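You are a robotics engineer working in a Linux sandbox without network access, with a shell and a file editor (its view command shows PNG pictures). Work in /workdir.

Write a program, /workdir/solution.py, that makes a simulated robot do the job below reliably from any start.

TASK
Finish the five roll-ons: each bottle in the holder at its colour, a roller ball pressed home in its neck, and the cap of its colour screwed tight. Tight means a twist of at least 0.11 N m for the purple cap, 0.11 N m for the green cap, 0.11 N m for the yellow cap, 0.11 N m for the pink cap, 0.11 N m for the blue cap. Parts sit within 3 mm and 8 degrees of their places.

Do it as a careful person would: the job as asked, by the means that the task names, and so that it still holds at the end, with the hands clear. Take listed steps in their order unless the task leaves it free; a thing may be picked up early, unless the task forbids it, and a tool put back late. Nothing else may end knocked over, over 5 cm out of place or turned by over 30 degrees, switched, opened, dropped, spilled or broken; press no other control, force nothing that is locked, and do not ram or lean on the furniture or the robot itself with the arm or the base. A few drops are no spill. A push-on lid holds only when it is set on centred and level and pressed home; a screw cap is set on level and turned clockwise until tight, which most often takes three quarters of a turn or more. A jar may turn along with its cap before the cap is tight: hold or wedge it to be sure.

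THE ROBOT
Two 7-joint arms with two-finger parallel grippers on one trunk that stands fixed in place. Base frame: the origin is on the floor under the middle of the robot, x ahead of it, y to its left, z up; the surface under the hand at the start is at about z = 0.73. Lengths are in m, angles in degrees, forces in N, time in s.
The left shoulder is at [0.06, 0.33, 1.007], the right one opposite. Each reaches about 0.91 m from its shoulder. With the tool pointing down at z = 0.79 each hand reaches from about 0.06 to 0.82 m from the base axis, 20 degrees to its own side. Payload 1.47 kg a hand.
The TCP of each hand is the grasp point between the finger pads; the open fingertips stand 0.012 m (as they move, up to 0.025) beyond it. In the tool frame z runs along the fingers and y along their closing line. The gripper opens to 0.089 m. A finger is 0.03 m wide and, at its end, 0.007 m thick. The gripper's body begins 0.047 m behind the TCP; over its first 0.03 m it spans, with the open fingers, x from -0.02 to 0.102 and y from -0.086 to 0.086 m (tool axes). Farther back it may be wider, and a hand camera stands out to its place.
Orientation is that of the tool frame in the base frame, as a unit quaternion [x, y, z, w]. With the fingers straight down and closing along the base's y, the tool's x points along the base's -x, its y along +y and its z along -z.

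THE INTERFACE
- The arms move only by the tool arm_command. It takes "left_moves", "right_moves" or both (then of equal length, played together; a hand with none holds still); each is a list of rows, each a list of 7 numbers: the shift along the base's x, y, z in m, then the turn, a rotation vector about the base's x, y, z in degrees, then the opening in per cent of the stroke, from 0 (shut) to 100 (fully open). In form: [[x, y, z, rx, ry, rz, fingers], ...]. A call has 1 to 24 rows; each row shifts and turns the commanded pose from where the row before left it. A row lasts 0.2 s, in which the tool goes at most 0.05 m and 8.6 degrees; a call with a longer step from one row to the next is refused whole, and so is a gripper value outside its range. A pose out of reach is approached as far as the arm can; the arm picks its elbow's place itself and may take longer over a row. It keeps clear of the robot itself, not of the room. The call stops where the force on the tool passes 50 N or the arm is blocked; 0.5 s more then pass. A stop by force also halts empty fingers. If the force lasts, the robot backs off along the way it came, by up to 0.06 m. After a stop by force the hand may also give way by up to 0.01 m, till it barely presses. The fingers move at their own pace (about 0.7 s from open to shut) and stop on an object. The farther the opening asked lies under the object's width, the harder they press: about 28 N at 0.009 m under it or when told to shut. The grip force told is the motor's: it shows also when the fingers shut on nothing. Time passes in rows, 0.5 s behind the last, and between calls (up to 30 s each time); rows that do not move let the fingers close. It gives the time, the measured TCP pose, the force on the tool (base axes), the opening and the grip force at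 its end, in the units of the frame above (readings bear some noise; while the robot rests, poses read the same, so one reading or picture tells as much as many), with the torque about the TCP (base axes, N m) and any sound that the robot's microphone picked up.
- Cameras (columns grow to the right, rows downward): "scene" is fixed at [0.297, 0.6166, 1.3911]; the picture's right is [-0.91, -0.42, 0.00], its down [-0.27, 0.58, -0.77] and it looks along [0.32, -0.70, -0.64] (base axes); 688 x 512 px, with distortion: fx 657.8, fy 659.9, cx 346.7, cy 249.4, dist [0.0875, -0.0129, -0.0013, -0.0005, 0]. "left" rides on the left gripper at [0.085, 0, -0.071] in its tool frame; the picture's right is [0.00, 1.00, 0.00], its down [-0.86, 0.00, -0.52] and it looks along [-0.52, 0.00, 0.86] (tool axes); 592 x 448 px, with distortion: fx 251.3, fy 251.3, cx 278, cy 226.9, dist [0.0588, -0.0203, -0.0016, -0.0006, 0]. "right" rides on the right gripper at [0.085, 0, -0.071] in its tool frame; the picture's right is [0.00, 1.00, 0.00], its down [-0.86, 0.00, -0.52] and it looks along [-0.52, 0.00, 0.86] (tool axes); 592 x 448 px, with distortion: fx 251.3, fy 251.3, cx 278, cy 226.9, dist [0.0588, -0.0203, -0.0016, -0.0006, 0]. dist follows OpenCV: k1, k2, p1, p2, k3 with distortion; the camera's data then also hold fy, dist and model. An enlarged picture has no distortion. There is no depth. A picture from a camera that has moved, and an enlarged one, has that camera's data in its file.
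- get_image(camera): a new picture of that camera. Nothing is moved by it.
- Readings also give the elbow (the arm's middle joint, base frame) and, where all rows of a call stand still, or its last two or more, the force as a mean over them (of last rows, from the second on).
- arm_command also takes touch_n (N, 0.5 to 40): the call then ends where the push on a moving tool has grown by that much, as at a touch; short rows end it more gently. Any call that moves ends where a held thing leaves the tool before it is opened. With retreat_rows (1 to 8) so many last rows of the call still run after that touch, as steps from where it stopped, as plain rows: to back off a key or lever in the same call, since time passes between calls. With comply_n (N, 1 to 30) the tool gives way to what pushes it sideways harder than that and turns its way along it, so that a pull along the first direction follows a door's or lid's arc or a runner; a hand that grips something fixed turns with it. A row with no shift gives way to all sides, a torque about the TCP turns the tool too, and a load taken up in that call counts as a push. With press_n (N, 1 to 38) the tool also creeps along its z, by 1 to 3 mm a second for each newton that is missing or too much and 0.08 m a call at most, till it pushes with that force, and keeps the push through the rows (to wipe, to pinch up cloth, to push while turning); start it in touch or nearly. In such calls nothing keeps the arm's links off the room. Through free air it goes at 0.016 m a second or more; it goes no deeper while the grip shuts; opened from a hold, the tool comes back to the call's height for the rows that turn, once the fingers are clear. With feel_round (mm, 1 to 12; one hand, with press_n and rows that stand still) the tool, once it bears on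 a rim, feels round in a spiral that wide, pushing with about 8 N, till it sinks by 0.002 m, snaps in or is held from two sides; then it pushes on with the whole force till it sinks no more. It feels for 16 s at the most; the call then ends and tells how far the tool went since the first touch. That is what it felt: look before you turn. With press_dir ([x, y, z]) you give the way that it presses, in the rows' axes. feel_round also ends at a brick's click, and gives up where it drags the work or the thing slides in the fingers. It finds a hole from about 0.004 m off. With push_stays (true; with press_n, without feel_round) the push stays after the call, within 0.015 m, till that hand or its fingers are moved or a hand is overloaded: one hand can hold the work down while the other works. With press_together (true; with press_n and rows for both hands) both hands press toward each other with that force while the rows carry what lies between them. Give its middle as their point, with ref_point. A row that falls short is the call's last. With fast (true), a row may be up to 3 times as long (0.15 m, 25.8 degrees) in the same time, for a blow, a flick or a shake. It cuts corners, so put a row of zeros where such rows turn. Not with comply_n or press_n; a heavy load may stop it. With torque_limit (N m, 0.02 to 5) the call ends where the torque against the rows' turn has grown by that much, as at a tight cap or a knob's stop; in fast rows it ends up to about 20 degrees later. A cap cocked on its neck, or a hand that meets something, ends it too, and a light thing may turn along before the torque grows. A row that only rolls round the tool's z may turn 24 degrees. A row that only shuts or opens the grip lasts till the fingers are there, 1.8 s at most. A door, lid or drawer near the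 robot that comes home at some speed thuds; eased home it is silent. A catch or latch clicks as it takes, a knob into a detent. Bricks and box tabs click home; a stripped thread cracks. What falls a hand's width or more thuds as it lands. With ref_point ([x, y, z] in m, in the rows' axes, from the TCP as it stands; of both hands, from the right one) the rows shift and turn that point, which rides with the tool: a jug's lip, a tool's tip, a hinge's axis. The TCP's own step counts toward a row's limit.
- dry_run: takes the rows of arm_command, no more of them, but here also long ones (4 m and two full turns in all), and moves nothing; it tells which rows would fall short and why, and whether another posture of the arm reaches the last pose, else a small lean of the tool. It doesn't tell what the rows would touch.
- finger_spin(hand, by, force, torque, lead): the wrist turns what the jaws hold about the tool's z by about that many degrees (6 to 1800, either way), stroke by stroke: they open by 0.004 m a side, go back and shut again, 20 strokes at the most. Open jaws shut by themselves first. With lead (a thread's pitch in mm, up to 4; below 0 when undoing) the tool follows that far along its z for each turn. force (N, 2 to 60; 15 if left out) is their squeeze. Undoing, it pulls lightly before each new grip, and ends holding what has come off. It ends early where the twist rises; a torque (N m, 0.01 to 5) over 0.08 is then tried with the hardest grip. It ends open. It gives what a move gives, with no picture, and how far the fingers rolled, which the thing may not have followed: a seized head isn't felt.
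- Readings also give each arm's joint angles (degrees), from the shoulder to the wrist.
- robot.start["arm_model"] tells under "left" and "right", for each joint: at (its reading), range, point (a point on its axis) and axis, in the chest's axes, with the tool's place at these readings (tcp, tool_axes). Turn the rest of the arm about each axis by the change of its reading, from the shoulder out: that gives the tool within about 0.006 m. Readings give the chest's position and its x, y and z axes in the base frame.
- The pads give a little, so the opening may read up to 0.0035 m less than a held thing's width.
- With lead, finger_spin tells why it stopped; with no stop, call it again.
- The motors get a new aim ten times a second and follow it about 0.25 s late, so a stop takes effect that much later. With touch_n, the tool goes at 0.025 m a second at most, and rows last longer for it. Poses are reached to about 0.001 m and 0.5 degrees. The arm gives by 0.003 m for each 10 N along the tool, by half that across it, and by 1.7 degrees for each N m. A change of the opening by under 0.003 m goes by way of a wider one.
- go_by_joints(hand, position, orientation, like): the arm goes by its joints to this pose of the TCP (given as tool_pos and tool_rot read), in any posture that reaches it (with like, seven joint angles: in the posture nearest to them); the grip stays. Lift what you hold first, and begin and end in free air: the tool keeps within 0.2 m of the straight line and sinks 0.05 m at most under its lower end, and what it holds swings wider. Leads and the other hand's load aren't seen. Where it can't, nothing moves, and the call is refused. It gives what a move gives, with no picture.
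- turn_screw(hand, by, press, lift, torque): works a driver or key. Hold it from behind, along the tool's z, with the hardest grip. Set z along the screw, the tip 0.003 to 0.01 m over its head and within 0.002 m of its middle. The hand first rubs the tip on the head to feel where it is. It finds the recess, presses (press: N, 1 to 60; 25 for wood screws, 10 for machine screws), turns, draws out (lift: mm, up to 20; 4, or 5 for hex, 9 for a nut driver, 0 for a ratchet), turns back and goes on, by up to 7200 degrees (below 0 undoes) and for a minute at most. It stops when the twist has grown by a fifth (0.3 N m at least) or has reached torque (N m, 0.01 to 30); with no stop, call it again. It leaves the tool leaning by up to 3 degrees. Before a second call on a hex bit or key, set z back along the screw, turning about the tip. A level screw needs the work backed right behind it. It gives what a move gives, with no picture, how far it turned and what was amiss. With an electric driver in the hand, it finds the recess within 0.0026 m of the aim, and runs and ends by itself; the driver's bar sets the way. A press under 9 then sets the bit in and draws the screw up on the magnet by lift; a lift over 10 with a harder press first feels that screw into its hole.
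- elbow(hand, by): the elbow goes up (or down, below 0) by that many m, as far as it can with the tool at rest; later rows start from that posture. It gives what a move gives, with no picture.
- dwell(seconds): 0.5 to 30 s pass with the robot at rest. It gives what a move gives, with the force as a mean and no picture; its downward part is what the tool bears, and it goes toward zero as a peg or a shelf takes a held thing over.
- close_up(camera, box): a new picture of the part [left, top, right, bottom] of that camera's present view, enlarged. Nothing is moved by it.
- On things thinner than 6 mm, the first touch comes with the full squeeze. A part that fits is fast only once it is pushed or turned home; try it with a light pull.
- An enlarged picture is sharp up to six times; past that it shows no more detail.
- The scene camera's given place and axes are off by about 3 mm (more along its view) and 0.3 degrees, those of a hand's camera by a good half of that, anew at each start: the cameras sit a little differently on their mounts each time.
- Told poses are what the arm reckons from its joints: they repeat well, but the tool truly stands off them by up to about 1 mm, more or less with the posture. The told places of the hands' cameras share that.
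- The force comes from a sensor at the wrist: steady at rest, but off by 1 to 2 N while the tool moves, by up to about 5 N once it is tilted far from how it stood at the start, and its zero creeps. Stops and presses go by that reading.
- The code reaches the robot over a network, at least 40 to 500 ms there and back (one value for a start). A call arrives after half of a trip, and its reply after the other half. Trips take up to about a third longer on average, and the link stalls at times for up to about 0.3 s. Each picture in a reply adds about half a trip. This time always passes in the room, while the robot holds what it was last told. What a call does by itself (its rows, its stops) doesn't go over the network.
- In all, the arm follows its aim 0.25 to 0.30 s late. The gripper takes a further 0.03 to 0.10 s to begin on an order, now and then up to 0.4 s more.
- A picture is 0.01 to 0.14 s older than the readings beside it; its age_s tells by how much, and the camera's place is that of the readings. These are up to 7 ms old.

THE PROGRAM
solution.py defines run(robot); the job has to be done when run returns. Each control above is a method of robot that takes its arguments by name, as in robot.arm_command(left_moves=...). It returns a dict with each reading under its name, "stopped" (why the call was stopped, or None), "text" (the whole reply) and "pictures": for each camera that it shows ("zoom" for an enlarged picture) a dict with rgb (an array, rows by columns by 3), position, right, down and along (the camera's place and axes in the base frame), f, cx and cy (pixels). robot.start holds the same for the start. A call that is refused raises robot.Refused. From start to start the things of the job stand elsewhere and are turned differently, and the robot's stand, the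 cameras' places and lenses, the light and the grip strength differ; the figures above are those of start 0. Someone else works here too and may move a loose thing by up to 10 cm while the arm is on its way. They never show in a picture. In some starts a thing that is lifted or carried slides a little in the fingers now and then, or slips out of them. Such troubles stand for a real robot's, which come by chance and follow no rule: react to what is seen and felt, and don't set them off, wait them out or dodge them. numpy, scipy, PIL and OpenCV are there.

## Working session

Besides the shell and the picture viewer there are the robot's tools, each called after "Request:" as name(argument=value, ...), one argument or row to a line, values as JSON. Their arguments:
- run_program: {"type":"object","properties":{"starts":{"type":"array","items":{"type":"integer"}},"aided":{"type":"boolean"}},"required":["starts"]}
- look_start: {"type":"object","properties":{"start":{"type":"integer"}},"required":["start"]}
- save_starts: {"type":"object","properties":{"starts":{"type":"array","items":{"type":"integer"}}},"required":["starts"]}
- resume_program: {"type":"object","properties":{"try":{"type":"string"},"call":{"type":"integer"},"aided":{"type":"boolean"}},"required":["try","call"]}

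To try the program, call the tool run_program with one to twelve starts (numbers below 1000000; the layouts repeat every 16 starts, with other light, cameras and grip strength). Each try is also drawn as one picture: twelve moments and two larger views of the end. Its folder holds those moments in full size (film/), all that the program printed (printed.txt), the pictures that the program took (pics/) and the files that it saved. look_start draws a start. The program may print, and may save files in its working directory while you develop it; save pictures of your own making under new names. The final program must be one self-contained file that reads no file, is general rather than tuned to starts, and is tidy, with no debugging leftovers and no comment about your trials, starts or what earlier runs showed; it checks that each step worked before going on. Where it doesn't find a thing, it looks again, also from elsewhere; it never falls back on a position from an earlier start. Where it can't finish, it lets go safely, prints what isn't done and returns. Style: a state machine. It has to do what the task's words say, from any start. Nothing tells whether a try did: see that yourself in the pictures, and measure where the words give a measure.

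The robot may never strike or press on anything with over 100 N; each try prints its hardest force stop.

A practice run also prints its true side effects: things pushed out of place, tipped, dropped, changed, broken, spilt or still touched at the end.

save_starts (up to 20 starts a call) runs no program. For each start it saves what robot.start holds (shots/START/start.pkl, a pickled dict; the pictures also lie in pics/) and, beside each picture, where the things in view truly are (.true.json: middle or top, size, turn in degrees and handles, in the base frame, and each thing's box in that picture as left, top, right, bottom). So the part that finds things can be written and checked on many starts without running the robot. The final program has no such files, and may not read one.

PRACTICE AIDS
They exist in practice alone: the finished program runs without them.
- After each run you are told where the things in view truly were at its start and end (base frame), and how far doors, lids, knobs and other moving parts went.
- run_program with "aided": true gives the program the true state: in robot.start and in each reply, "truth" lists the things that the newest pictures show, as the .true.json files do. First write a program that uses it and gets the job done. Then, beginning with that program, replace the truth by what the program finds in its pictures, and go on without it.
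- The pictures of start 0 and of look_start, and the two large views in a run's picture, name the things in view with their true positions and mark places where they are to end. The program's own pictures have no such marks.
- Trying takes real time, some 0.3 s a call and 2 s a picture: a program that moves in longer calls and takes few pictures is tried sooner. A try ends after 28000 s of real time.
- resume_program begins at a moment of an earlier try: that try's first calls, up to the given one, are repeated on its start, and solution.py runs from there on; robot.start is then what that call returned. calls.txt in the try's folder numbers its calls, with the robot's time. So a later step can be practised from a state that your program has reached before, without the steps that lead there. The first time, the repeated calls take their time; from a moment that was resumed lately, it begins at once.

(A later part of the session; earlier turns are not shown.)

```bash
cd /workdir && ls && ls runs | tail -20 && wc -l dev/*.py solution.py && grep -n "!!\|roller ball \[" runs/022_start86/dev.txt | cut -c1-220 | head -60
```

```text
base.py
dev
mont.py
pics
runs
shots
solution.py
start0
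tmp
020_start60
020_start61
020_start62
020_start63
021_start64
021_start65
021_start68
021_start70
021_start73
021_start74
021_start75
021_start79
022_start80
022_start82
022_start83
022_start85
022_start86
022_start87
022_start92
022_start93
    29 dev/cases.py
    40 dev/data.py
   103 dev/devlog.py
     8 dev/ed.py
   223 dev/s1_shapes.py
   143 dev/s2_view.py
   165 dev/s3_fit.py
   231 dev/s4_find.py
   252 dev/s5_plan.py
   239 dev/s6_scene.py
   146 dev/s7_arm.py
   439 dev/s8_job.py
  1838 dev/sol.py
    39 dev/t_caps.py
    37 dev/t_chaos.py
    36 dev/t_lying.py
    16 dev/t_slip.py
    67 dev/tape.py
  1838 solution.py
  5889 total
10:[  35   51.8]      roller ball [0.7008 0.0376 0.743 ] yaw 0 tilt 0.0 score 0.94 | err [-1.2 -0.4  0. ] true yaw -74 tilt 0
11:[  35   51.8]      roller ball [ 0.7048 -0.0863  0.743 ] yaw 0 tilt 0.0 score 0.91 | err [-1.2  1.7  0. ] true yaw -4 tilt 0
12:[  35   51.8]      roller ball [ 0.7233 -0.0516  0.743 ] yaw 0 tilt 0.0 score 0.87 | err [-0.7  1.4  0. ] true yaw 177 tilt 0
13:[  35   51.8]      roller ball [ 0.8365 -0.0937  0.743 ] yaw 0 tilt 0.0 score 0.90 | err [-0.5  0.3  0. ] true yaw 60 tilt 0
14:[  35   51.8]      roller ball [0.8258 0.0064 0.743 ] yaw 0 tilt 0.0 score 0.87 | err [-1.2 -0.6  0. ] true yaw 115 tilt 0
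36:[  66  124.8]      roller ball [0.7003 0.038  0.743 ] yaw 0 tilt 0.0 score 0.91 | err [-1.7  0.   0. ] true yaw -74 tilt 0
37:[  66  124.8]      roller ball [0.8261 0.0075 0.743 ] yaw 0 tilt 0.0 score 0.94 | err [-0.9  0.5  0. ] true yaw 115 tilt 0
38:[  66  124.8]      roller ball [ 0.7048 -0.0871  0.743 ] yaw 0 tilt 0.0 score 0.90 | err [-1.2  0.9  0. ] true yaw -4 tilt 0
39:[  66  124.8]      roller ball [ 0.724  -0.0526  0.743 ] yaw 0 tilt 0.0 score 0.85 | err [0.  0.4 0. ] true yaw 177 tilt 0
40:[  66  124.8]      roller ball [ 0.8364 -0.094   0.743 ] yaw 0 tilt 0.0 score 0.84 | err [-0.6  0.   0. ] true yaw 60 tilt 0
59:[  79  163.8]   !! Trouble the left arm was stopped on its way: stopped in row 9 (left hand): the held thing left the tool; the commanded pose is now the measured one
66:[ 100  197.2]      roller ball [0.7012 0.0387 0.743 ] yaw 0 tilt 0.0 score 0.94 | err [-0.8  0.7  0. ] true yaw -74 tilt 0
67:[ 100  197.2]      roller ball [ 0.7047 -0.0872  0.743 ] yaw 0 tilt 0.0 score 0.93 | err [-1.3  0.8  0. ] true yaw -4 tilt 0
68:[ 100  197.2]      roller ball [ 0.7235 -0.0522  0.743 ] yaw 0 tilt 0.0 score 0.91 | err [-0.5  0.8  0. ] true yaw 177 tilt 0
69:[ 100  197.2]      roller ball [0.8258 0.0071 0.743 ] yaw 0 tilt 0.0 score 0.91 | err [-1.2  0.1  0. ] true yaw 115 tilt 0
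70:[ 100  197.2]      roller ball [ 0.8362 -0.0936  0.743 ] yaw 0 tilt 0.0 score 0.88 | err [-0.8  0.4  0. ] true yaw 60 tilt 0
135:[ 189  353.0]      roller ball [0.7005 0.0382 0.743 ] yaw 0 tilt 0.0 score 0.93 | err [-1.5  0.2  0. ] true yaw -74 tilt 0
136:[ 189  353.0]      roller ball [ 0.7048 -0.0859  0.743 ] yaw 0 tilt 0.0 score 0.92 | err [-1.2  2.1  0. ] true yaw -4 tilt 0
137:[ 189  353.0]      roller ball [ 0.8364 -0.0932  0.743 ] yaw 0 tilt 0.0 score 0.94 | err [-0.6  0.8  0. ] true yaw 60 tilt 0
138:[ 189  353.0]      roller ball [0.8257 0.0063 0.743 ] yaw 0 tilt 0.0 score 0.87 | err [-1.3 -0.7  0. ] true yaw 115 tilt 0
139:[ 189  353.0]      roller ball [ 0.7231 -0.0512  0.743 ] yaw 0 tilt 0.0 score 0.83 | err [-0.9  1.8  0. ] true yaw 177 tilt 0
163:[ 225  428.9]      roller ball [0.826  0.0074 0.743 ] yaw 0 tilt 0.0 score 0.95 | err [-1.   0.4  0. ] true yaw 115 tilt 0
164:[ 225  428.9]      roller ball [0.7003 0.0379 0.743 ] yaw 0 tilt 0.0 score 0.88 | err [-1.7 -0.1  0. ] true yaw -74 tilt 0
165:[ 225  428.9]      roller ball [ 0.7051 -0.087   0.743 ] yaw 0 tilt 0.0 score 0.90 | err [-0.9  1.   0. ] true yaw -4 tilt 0
166:[ 225  428.9]      roller ball [ 0.7243 -0.0532  0.743 ] yaw 0 tilt 0.0 score 0.83 | err [ 0.3 -0.2  0. ] true yaw 177 tilt 0
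167:[ 225  428.9]      roller ball [ 0.8364 -0.0938  0.743 ] yaw 0 tilt 0.0 score 0.87 | err [-0.6  0.2  0. ] true yaw 60 tilt 0
226:[ 303  589.8]   !! Trouble the right arm was stopped on its way: stopped in row 8 (right hand): the held thing left the tool; the commanded pose is now the measured one
233:[ 326  628.9]      roller ball [0.7012 0.0386 0.743 ] yaw 0 tilt 0.0 score 0.94 | err [-0.8  0.6  0. ] true yaw -74 tilt 0
234:[ 326  628.9]      roller ball [ 0.7047 -0.0871  0.743 ] yaw 0 tilt 0.0 score 0.91 | err [-1.3  0.9  0. ] true yaw -4 tilt 0
235:[ 326  628.9]      roller ball [ 0.7234 -0.0522  0.743 ] yaw 0 tilt 0.0 score 0.90 | err [-0.6  0.8  0. ] true yaw 177 tilt 0
236:[ 326  628.9]      roller ball [0.8257 0.0068 0.743 ] yaw 0 tilt 0.0 score 0.88 | err [-1.3 -0.2  0. ] true yaw 115 tilt 0
237:[ 326  628.9]      roller ball [ 0.8361 -0.0938  0.743 ] yaw 0 tilt 0.0 score 0.89 | err [-0.9  0.2  0. ] true yaw 60 tilt 0
326:[ 445  853.8]     refit roller ball [0.7009 0.0382 0.743 ] yaw 0 tilt 0.0 score 0.97 | err [-1.1  0.2  0. ] true yaw -74 tilt 0
331:[ 453  867.9]     held roller ball [0.564  0.0241 0.8646] yaw -0 tilt 0.1 score 0.97 | err [ 0.   0.1 -0.4] true yaw -74 tilt 1 in hand [-0.1  0.  24.8] w 0.0148
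341:[ 462  881.9]     seated roller ball [0.5635 0.0229 0.8191] yaw 60 tilt 0.0 score 0.90 | err [ 0.5 -0.1  1.1] true yaw -75 tilt 0 off [-0.  -0.4  1.3]
344:[ 467  895.0]     refit roller ball [ 0.7055 -0.0872  0.743 ] yaw 0 tilt 0.0 score 0.96 | err [-0.5  0.8  0. ] true yaw -4 tilt 0
349:[ 475  909.7]     held roller ball [ 0.5049 -0.078   0.8646] yaw -15 tilt 0.1 score 0.96 | err [-0.1  0.  -0.4] true yaw -19 tilt 0 in hand [-0.6  0.  25.6] w 0.0148
359:[ 484  923.3]     seated roller ball [ 0.5068 -0.0769  0.8187] yaw 60 tilt 0.0 score 0.80 | err [0.8 1.1 0.7] true yaw -20 tilt 3 off [0.2 0.2 0.8]
362:[ 488  929.3]     refit roller ball [ 0.7241 -0.0524  0.743 ] yaw 0 tilt 0.0 score 0.96 | err [0.1 0.6 0. ] true yaw 177 tilt 0
365:[ 492  940.2] CHAOS drop roller ball [ 0.7173 -0.0529  0.8882]
373:[ 515  976.7]      roller ball [0.5311 0.0492 0.7704] yaw 107 tilt 97.0 score 0.98 | err [-31.9  26.2 -47.6] true yaw -75 tilt 0
374:[ 515  976.7]      roller ball [ 0.8363 -0.0929  0.743 ] yaw 0 tilt 0.0 score 0.90 | err [-0.7  1.1  0. ] true yaw 60 tilt 0
375:[ 515  976.7]      roller ball [ 0.7299 -0.0364  0.7384] yaw 72 tilt 97.0 score 0.85 | err [-1.1 -0.4  0.4] true yaw 158 tilt 97
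386:[ 525 1002.6]     refit roller ball [ 0.837  -0.0937  0.743 ] yaw 0 tilt 0.0 score 0.98 | err [0.  0.3 0. ] true yaw 60 tilt 0
391:[ 533 1017.9]     held roller ball [0.6214 0.1233 0.865 ] yaw 15 tilt 0.2 score 0.98 | err [ 0.4  0.3 -0. ] true yaw 75 tilt 1 in hand [-0.8  0.  25.5] w 0.0148
401:[ 543 1040.1]     seated roller ball [0.6212 0.124  0.8183] yaw 60 tilt 0.0 score 0.75 | err [ 0.2 -0.   0.3] true yaw 74 tilt 1 off [ 0.2 -0.  -0.1]
404:[ 547 1045.6]     refit roller ball [0.541  0.0484 0.7708] yaw 45 tilt 97.0 score 0.02 | err [-22.   25.4 -47.2] true yaw -75 tilt 0
405:[ 547 1045.6]   !! Trouble the roller ball is not where it was
410:[ 566 1076.3]      roller ball [0.542  0.0624 0.7704] yaw -180 tilt 97.0 score 0.98 | err [-21.   39.4 -47.6] true yaw -75 tilt 0
411:[ 566 1076.3]      roller ball [ 0.7309 -0.0359  0.7384] yaw 73 tilt 97.0 score 0.91 | err [-0.1  0.1  0.4] true yaw 158 tilt 97
418:[ 570 1087.9]     refit roller ball [0.542  0.0624 0.775 ] yaw 0 tilt 0.0 score 0.00 | err [-21.   39.4 -43. ] true yaw -75 tilt 0
419:[ 570 1087.9]   !! Trouble the roller ball is not where it was
425:[ 589 1120.1]      roller ball [ 0.5723 -0.0287  0.7704] yaw -0 tilt 97.0 score 0.82 | err [  9.3 -51.7 -47.6] true yaw -75 tilt 0
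426:[ 589 1120.1]      roller ball [ 0.4687 -0.0397  0.7704] yaw 107 tilt 97.0 score 0.84 | err [-37.3  38.3 -47.6] true yaw -20 tilt 3
433:[ 593 1132.3]     refit roller ball [ 0.4814 -0.0425  0.7384] yaw -93 tilt 97.0 score 0.04 | err [-24.6  35.5 -79.6] true yaw -20 tilt 3
434:[ 593 1132.3]   !! Trouble the roller ball is not where it was
440:[ 612 1163.9]      roller ball [0.5996 0.1697 0.7704] yaw 92 tilt 97.0 score 0.96 | err [-21.4  45.7 -47.6] true yaw 74 tilt 1
441:[ 612 1163.9]      roller ball [ 0.7301 -0.036   0.7384] yaw 74 tilt 97.0 score 0.86 | err [-0.9  0.   0.4] true yaw 158 tilt 97
448:[ 617 1181.9]     refit roller ball [0.5996 0.1697 0.775 ] yaw 0 tilt 0.0 score 0.00 | err [-21.4  45.7 -43. ] true yaw 74 tilt 1
449:[ 617 1181.9]   !! Trouble the roller ball is not where it was
```

```bash
cd /workdir && cat dev/s8*.py
```

```text
# ---------------------------------------------------------------------------- the job

SURVEY = ((0.46, 0.34, 10), (0.68, 0.34, 22), (0.68, 0.11, 22), (0.46, 0.11, 10))  # x, y to its side, tilt
ELSEWHERE = ((0, 0), (-0.05, 0.06), (-0.03, -0.07))  # shifts for looking again
PUSH = {"bottle": 6, "ball": 20, "cap": 5}  # the force that tells that a part has gone in
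# Heights over a part's home: where it meets the rim if it is off its line, and where it bears if it has gone in.
CATCHES_AT = {"bottle": 0.020, "ball": 0.009, "cap": 0.015}
BEARS_BETWEEN = {"bottle": (-0.006, 0.006), "ball": (-0.005, 0.0065), "cap": (0.0, 0.0095)}
NUDGE = {"bottle": 0.0025, "ball": 0.0018, "cap": 0.0012}  # the step of feeling for the way in
NUDGES = ((0, 0), (-1, 0), (1, 0), (0, 1), (0, -1), (-1.2, 1.2), (1.2, -1.2), (-1.2, -1.2), (1.2, 1.2))
PROUD = 0.0025  # a part that stands higher than this is not home
PRESS_FORCE = 30
TWIST, THREAD_PITCH = 0.2, 2.5
PARK_JOINTS = [0, -22, 0, 136, 0, 66, 0]
STEEP = 45  # a hand that is tilted more is stood up before it turns, or its wrist may swing over
PATIENCE = 12  # setbacks at one stage of a roll-on before it is given up


class Job:
    """The state machine. Each state is a method that does one step and returns the next state."""

    def __init__(self, robot):
        self.robot = robot
        self.arms = {hand: Arm(robot, hand) for hand in HANDS}
        self.arm = self.arms["right"]  # the one at work; the other is parked
        self.scene = Scene()
        self.plan = None
        self.goal = None  # the pose that the arm last set out for
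        self.colour = None  # of the roll-on being worked on
        self.top = None  # its top part, as last seen
        self.unchecked = []  # colours whose stacks are to be looked at
        self.inspected = False
        self.setbacks = Counter()
        self.surveys = 0
        self.stale = 0  # surveys in a row that were made for a change in the surroundings

    def run(self):
        state = self.survey
        while state:
            try:
                state = state()
            except (Trouble, self.robot.Refused) as trouble:
                print(f"{state.__name__}: {trouble}")
                if isinstance(trouble, OutOfReach):
                    self.scene.barred.append((self.arm.hand, self.goal))
                self.set_back()
                hopeless = not self.hopeful(None) or self.setbacks.total() > 6 * PATIENCE
                state = None if state == self.finish else self.finish if hopeless else self.recover
        self.report()

    def set_back(self, weight=1.0):
        self.setbacks[self.colour, self.scene.filled.get(self.colour)] += weight

    def hopeful(self, colour):
        return self.setbacks[colour, self.scene.filled.get(colour)] < PATIENCE

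    def report(self):
        scene, finished = self.scene, 0
        for colour in COLOURS:
            faults = [f"no {kind}" for kind in KINDS[scene.filled[colour]:]]
            faults += [f"the {kind} is loose" for kind in KINDS[1:scene.filled[colour]]
                       if (kind, colour) not in scene.fast]
            if faults:
                print(f"Not done: the {colour} roll-on ({', '.join(faults)}).")
            finished += not faults
        print(f"{finished} of {len(COLOURS)} roll-ons are finished.")

    # ---- moving about

    def raised(self, pose):
        """The pose, lifted to travelling height if it is lower."""
        held = self.arm.held
        cruising = pose.cruising(WIDTH[held.kind] if held else self.arm.opening, held)
        return max(pose, cruising, key=lambda option: option.p[2])

    def rise(self):
        above = self.raised(self.arm.pose)
        if above.p[2] > self.arm.pose.p[2] + 0.002:
            self.arm.move(above, step=0.02)

    def travel(self, goal):
        """Goes over the parts to the pose, drawing back from tall things where it must."""
        arm, self.goal = self.arm, goal
        self.rise()
        arm.raise_elbow()
        goal, paths = self.raised(goal.unwound(arm.hand)), []
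        ends = [replace(pose, tilt=0) if pose.tilt > STEEP else pose for pose in (arm.pose, goal)]
        for back in (0, 0.06, 0.12, 0.2):
            stops = [arm.pose, *(end.shifted(np.array([-back, 0, back / 3])) for end in ends), goal]
            path = [self.raised(pose) for start, end in itertools.pairwise(stops)
                    for pose in start.steps(end, 0.035)]
            paths.append((min(self.scene.overhead.clearance(pose, 0.05) for pose in path) - back / 50, path))
            if paths[-1][0] > 0.005:
                break
        arm.move(*max(paths, key=lambda option: option[0])[1])
        arm.raise_elbow()

    def park(self):
        """Takes the hand aside; an arm that is wound up is brought into its plain posture there."""
        arm, place = self.arm, Pose(PARK[self.arm.hand], 0, 0)
        with suppress(OutOfReach):
            self.travel(place)
        if arm.wound_up or not arm.pose.near(place, 0.05, 30):
            with suppress(self.robot.Refused):
                arm.read(self.robot.go_by_joints(hand=arm.hand, position=place.p.tolist(), orientation=[1, 0, 0, 0],
                                                 like=PARK_JOINTS))

    def use(self, hand):
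        if hand != self.arm.hand or self.arm.wound_up:
            self.park()
            self.arm = self.arms[hand]

    def let_go(self):
        arm = self.arm
        arm.grip(min(span(arm.held) + RELEASE_SPARE, STROKE))
        arm.held = None

    def mind_load(self):
        if not self.arm.holds(self.arm.held):
            raise Trouble(f"the {self.arm.held} is no longer in the fingers")

    def take_hold(self, part):
        """Shuts the fingers on the part between them and lifts it."""
        arm, opening = self.arm, max(self.arm.opening, WIDTH[part.kind] + RELEASE_SPARE)
        arm.grip(0)
        if not arm.holds(arm.pose.take(part)):
            arm.grip(opening)
            raise Trouble(f"the fingers did not shut on the {part}")
        arm.held = arm.pose.take(part)
        arm.held.p[1] -= arm.held.middle[1]
        arm.held.sunk = 0.0
        self.rise()
        self.mind_load()

    def straddle(self):
        """Brings the open fingers down around the top part of the stack."""
        arm, kind = self.arm, self.top.kind
        grip = pinching(self.top.world((0, 0, GRIP_AT[kind])), arm.pose.yaw, 0, WIDTH[kind])
        arm.opening = 0.04
        arm.move(self.raised(grip))
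        if arm.creep(grip, touch=5):
            raise Trouble(f"the fingers touched something on their way to the {self.top}")

    def view_stack(self, turned):
        """Goes over the stack that is being worked on and takes close pictures of it."""
        scene, colour = self.scene, self.colour
        hand, pose = scene.over(colour, self.arm, turned)
        self.use(hand)
        self.arm.opening = 0.04
        self.travel(pose)
        top = scene.seat(KINDS[max(scene.filled[colour] - 1, 0)], colour)
        views = self.arm.examine(top.middle, LENGTH[top.kind] / 2 + 0.02)
        scene.refit_holder(views, [scene.seat(kind, colour) for kind in KINDS])
        return views

    def review(self, *colours):
        self.unchecked += [colour for colour in colours if colour not in self.unchecked]

    # ---- states

    def survey(self):
        """Looks over the whole table with both hands."""
        shift = ELSEWHERE[self.surveys % len(ELSEWHERE)]
        self.surveys += 1
        views = []
        for hand in sorted(HANDS, key=lambda hand: (hand == self.arm.hand) == (self.surveys == 1)):
            self.use(hand)
            arm, own = self.arm, []
            for x, y, tilt in SURVEY:
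                self.travel(Pose(np.array([x + shift[0], (y + shift[1]) * SIDE[hand], 1.0]), 0, tilt))
                if not arm.calibrated:
                    arm.calibrate()
                if arm.opening:
                    arm.grip(0)
                own.append(arm.look())
            arm.table_rgb = table_colour(own)
            for view in own:
                view.table_rgb = arm.table_rgb
            views += own
        self.scene.survey(views)
        return self.choose

    def choose(self):
        """Picks the next step: all the bottles first, then the balls, then the caps."""
        scene = self.scene
        alive = [colour for colour in COLOURS if self.hopeful(colour)]
        self.unchecked = [colour for colour in self.unchecked if colour in alive]
        if self.unchecked:
            self.colour = self.unchecked[0]
            return self.check
        level = min((scene.filled[colour] for colour in alive), default=len(KINDS))
        if level == len(KINDS):
            return self.finish if self.inspected else self.inspect
        colours = [colour for colour in alive if scene.filled[colour] == level]
        parts = [part for part in scene.loose if part.kind == KINDS[level] and part.colour in (None, *colours)]
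        self.colour = colours[0]
        if not parts:
            self.set_back()
            self.review(*colours)
            scene.doubts.clear()
            raise Trouble(f"no {KINDS[level]} for the {self.colour} roll-on is to be seen")
        plans = scene.plans(parts, colours)
        if not plans:
            neighbours = [other for other in scene.loose
                          if any(gap(other.middle, part.middle) < 0.07 for part in parts)]
            plans = [plan for part in neighbours if not part.lying for plan in scene.relay_plans(part)]
            self.set_back()
        if not plans:
            scene.barred.clear()
            scene.doubts += parts
            raise Trouble(f"there is no way to take the {parts[0]}")
        self.plan = min(plans, key=lambda plan: plan.cost + 0.5 * (plan.hand != self.arm.hand))
        self.colour = self.plan.colour or self.plan.part.colour or self.colour
        return self.approach

    def approach(self):
        """Goes over the part and looks at it closely."""
        scene, plan = self.scene, self.plan
        self.use(plan.hand)
        arm = self.arm
        arm.opening = plan.opening
        self.travel(plan.grip)
        views = arm.examine(plan.part.middle, LENGTH[plan.part.kind] / 2 + 0.02)
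        part = scene.refit(plan.part, views)
        if part.score < CLOSE_MATCH[part.kind] or (part.kind == "ball" and not shiny_top(part, views[1])):
            scene.doubts.append(plan.part)
            raise Trouble(f"the {part} is not where it was")
        scene.loose[scene.loose.index(plan.part)] = part
        if self.stale < 2 and scene.changed(views[0], part.middle):
            self.stale += 1
            return self.survey
        self.stale = 0

        grip = following(plan.grip, plan.part, part)
        if grip is None or scene.room(part).clearance(grip, WIDTH[part.kind], plan.opening) < 0:
            self.set_back(0.5)
            return self.choose
        plan.part, plan.grip = part, grip.unwound(arm.hand)
        return self.grasp

    def grasp(self):
        """Comes down around the part, shuts the fingers and lifts it."""
        arm, plan = self.arm, self.plan
        arm.move(self.raised(plan.grip))
        if arm.creep(plan.grip, touch=5):
            self.scene.barred.append((arm.hand, plan.grip))
            raise Trouble(f"the fingers touched something on their way to the {plan.part}")
        self.scene.loose.remove(plan.part)
        self.take_hold(plan.part)
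        return self.carry

    def carry(self):
        self.travel(self.plan.release)
        self.mind_load()
        return self.align if self.plan.colour else self.set_down

    def align(self):
        """Brings the part just over its seat, looking at both till they are in line."""
        arm, scene, colour = self.arm, self.scene, self.colour
        kind = arm.held.kind
        for _ in range(5):
            seat = scene.seat(kind, colour)
            rim = seat.p + UP * (RIM[kind] - HOME[kind])
            views = arm.examine((rim + arm.load[0].middle) / 2, np.linalg.norm(rim - arm.load[0].middle) / 2 + 0.02)
            self.mind_load()
            arm.refit_held(views)
            scene.refit_holder(views, arm.load)
            seat = scene.seat(kind, colour)
            if kind != "bottle":
                seat.p[:2] = scene.refit_seated(KINDS[KINDS.index(kind) - 1], colour, views, arm.load).p[:2]
            yaw = arm.pose.yaw + (wrap(seat.yaw - arm.pose.yaw, 90) if kind == "bottle" else 0)
            self.plan.release = placing(arm.held, seat.p, yaw, self.plan.release.tilt)
            ready = self.plan.release.shifted(UP * (RIM[kind] - HOME[kind] + 0.02))
            in_line = gap(ready.p, arm.pose.p) < 0.002 and ready.near(arm.pose, 0.02, 6)
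            if in_line:
                return self.seat
            arm.move(Pose(np.r_[ready.p[:2], max(ready.p[2], arm.pose.p[2])], ready.yaw, ready.tilt), ready, step=0.02)
        raise Trouble(f"the {arm.held} does not come in line with its seat")

    def seat(self):
        """Lowers the part till it bears, feels around if that is on a rim, and lets it go once it is in."""
        arm, colour, kind = self.arm, self.colour, self.arm.held.kind
        self.review(colour)
        for nudge in NUDGES:
            home = self.plan.release.shifted(turn("z", arm.pose.yaw)[:, :2] @ nudge * NUDGE[kind])
            above = home.shifted(UP * (CATCHES_AT[kind] + 0.005))
            arm.move(above.shifted(UP * max(arm.pose.p[2] - above.p[2], 0)))
            if not arm.creep(above, touch=5):
                arm.creep(above.shifted(-UP * 0.003), home.shifted(-UP * (0.007 + PUSH[kind] / 1000)),
                          touch=PUSH[kind], step=0.001)
            self.mind_load()
            height, snapped = arm.pose.p[2] - home.p[2], kind == "ball" and "snap" in arm.text
            if height < BEARS_BETWEEN[kind][0]:
                break
            if snapped or height < BEARS_BETWEEN[kind][1]:
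                self.let_go()
                self.scene.filled[colour] += 1
                self.scene.fast.discard((kind, colour))
                if snapped:
                    self.scene.fast.add((kind, colour))
                self.rise()
                return self.choose
        raise Trouble(f"the {arm.held} does not go in")

    def set_down(self):
        """Sets the held part on a bare spot of the table, upright if it was taken for that."""
        arm = self.arm
        place = np.r_[self.plan.release.hold(arm.held).middle[:2], TABLE]
        views = arm.examine(arm.load[0].middle, LENGTH[arm.held.kind] / 2 + 0.015)
        self.mind_load()
        if not bare(views[0].without(arm.load), place, 0.015):
            self.scene.block(place)
            raise Trouble(f"the spot for the {arm.held} is taken")
        arm.refit_held(views)
        down = placing(arm.held, place, arm.pose.yaw, arm.pose.tilt)
        arm.move(self.raised(down))
        if not arm.creep(down.shifted(UP * 0.008), touch=5):
            arm.creep(down.shifted(-UP * 0.008), touch=3, step=0.0007)
        self.mind_load()
        part = arm.load[0]
        self.let_go()
        self.scene.loose.append(resting(part.kind, part.colour, part.middle, TABLE, part.yaw,
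                                        LYING_PITCH[part.kind] if part.lying else 0 if part.upright else 180))
        self.set_back(0.5)
        self.rise()
        return self.choose

    def check(self):
        """Looks at a stack, from a second side if it seems short, and sees what its top part still needs."""
        scene, colour = self.scene, self.colour
        expected = scene.filled[colour]
        for turned in (False, True):
            views = self.view_stack(turned)
            count = scene.count(colour, views)
            if count >= expected:
                break
        if count != expected:
            scene.filled[colour] = count
            raise Trouble(f"the {colour} stack has {count} parts, not {expected}")
        if count:
            kind = KINDS[count - 1]
            self.top = scene.refit_seated(kind, colour, views, rise=0.005)
            proud = self.top.p[2] - scene.seat(kind, colour).p[2] > PROUD
            if (kind, colour) not in scene.fast and (proud or kind != "bottle"):
                return self.screw if kind == "cap" else self.press
            if kind == "cap" and proud:
                self.set_back()
                return self.retake
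        self.unchecked.remove(colour)
        return self.choose

    def press(self):
        """Pushes the top part home with the shut fingertips, and feels whether it got there."""
        arm, scene, kind = self.arm, self.scene, self.top.kind
        top = np.r_[self.top.p[:2], scene.seat(kind, self.colour).p[2] + LENGTH[kind]]
        home = pinching(top, arm.pose.yaw, 0, 0)
        arm.grip(0)
        arm.move(self.raised(home))
        arm.creep(home.shifted(UP * 0.01), touch=5)
        arm.creep(home.shifted(-UP * 0.035), touch=PRESS_FORCE, step=0.001)
        height = arm.pose.p[2] - home.p[2]
        self.rise()
        if height < -PROUD:
            raise Trouble(f"the fingertips did not meet the {self.top}")
        if height > PROUD:
            self.set_back()
            return self.retake
        scene.fast.add((kind, self.colour))
        return self.choose

    def screw(self):
        """Turns the cap till the twist has risen well above what is asked."""
        self.straddle()
        for _ in range(2):
            self.arm.spin(1080, force=15, torque=TWIST, lead=THREAD_PITCH)
            if self.arm.stopped:
                break
        tight = "rose to the torque" in (self.arm.stopped or "")
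        self.rise()
        if not tight:
            self.set_back()
            return self.retake
        self.scene.fast.add(("cap", self.colour))
        return self.check

    def retake(self):
        """Takes off a top part that will not go home, so as to set it on afresh."""
        arm, scene, top = self.arm, self.scene, self.top
        self.straddle()
        if top.kind == "cap":
            scene.fast.discard(("cap", self.colour))
            start = arm.pose.p
            arm.spin(-1080, force=30, lead=-THREAD_PITCH)
            top = top.at(top.p + arm.pose.p - start)
        self.plan = Plan(0, arm.hand, top, arm.pose, arm.opening, arm.pose, self.colour)
        self.take_hold(top)
        scene.filled[self.colour] -= 1
        return self.align

    def inspect(self):
        """Has every roll-on looked at once more."""
        self.inspected = True
        self.review(*COLOURS)
        return self.choose

    def empty_hand(self):
        """Sets a held part down on a free spot. One that was lost may have fallen into its seat."""
        arm = self.arm
        if arm.held and not arm.holds(arm.held):
            self.let_go()
            self.review(self.colour)
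        if arm.held:
            room = self.scene.room()
            _, release = self.scene.releasing(room, arm.hand, arm.held, room.free_spots(), ANY_YAW, arm.pose.tilt)
            self.plan.release = release or self.plan.grip
            self.travel(self.plan.release)
            self.set_down()

    def recover(self):
        self.empty_hand()
        self.rise()
        return self.survey

    def finish(self):
        """Lets go of what is held, if need be right below, and takes the hands clear."""
        arm = self.arm
        try:
            self.empty_hand()
        except Trouble:
            if arm.held:
                arm.creep(Pose(np.r_[arm.pose.p[:2], TABLE], arm.pose.yaw, arm.pose.tilt), touch=4)
                self.let_go()
        self.park()


def run(robot):
    Job(robot).run()
```

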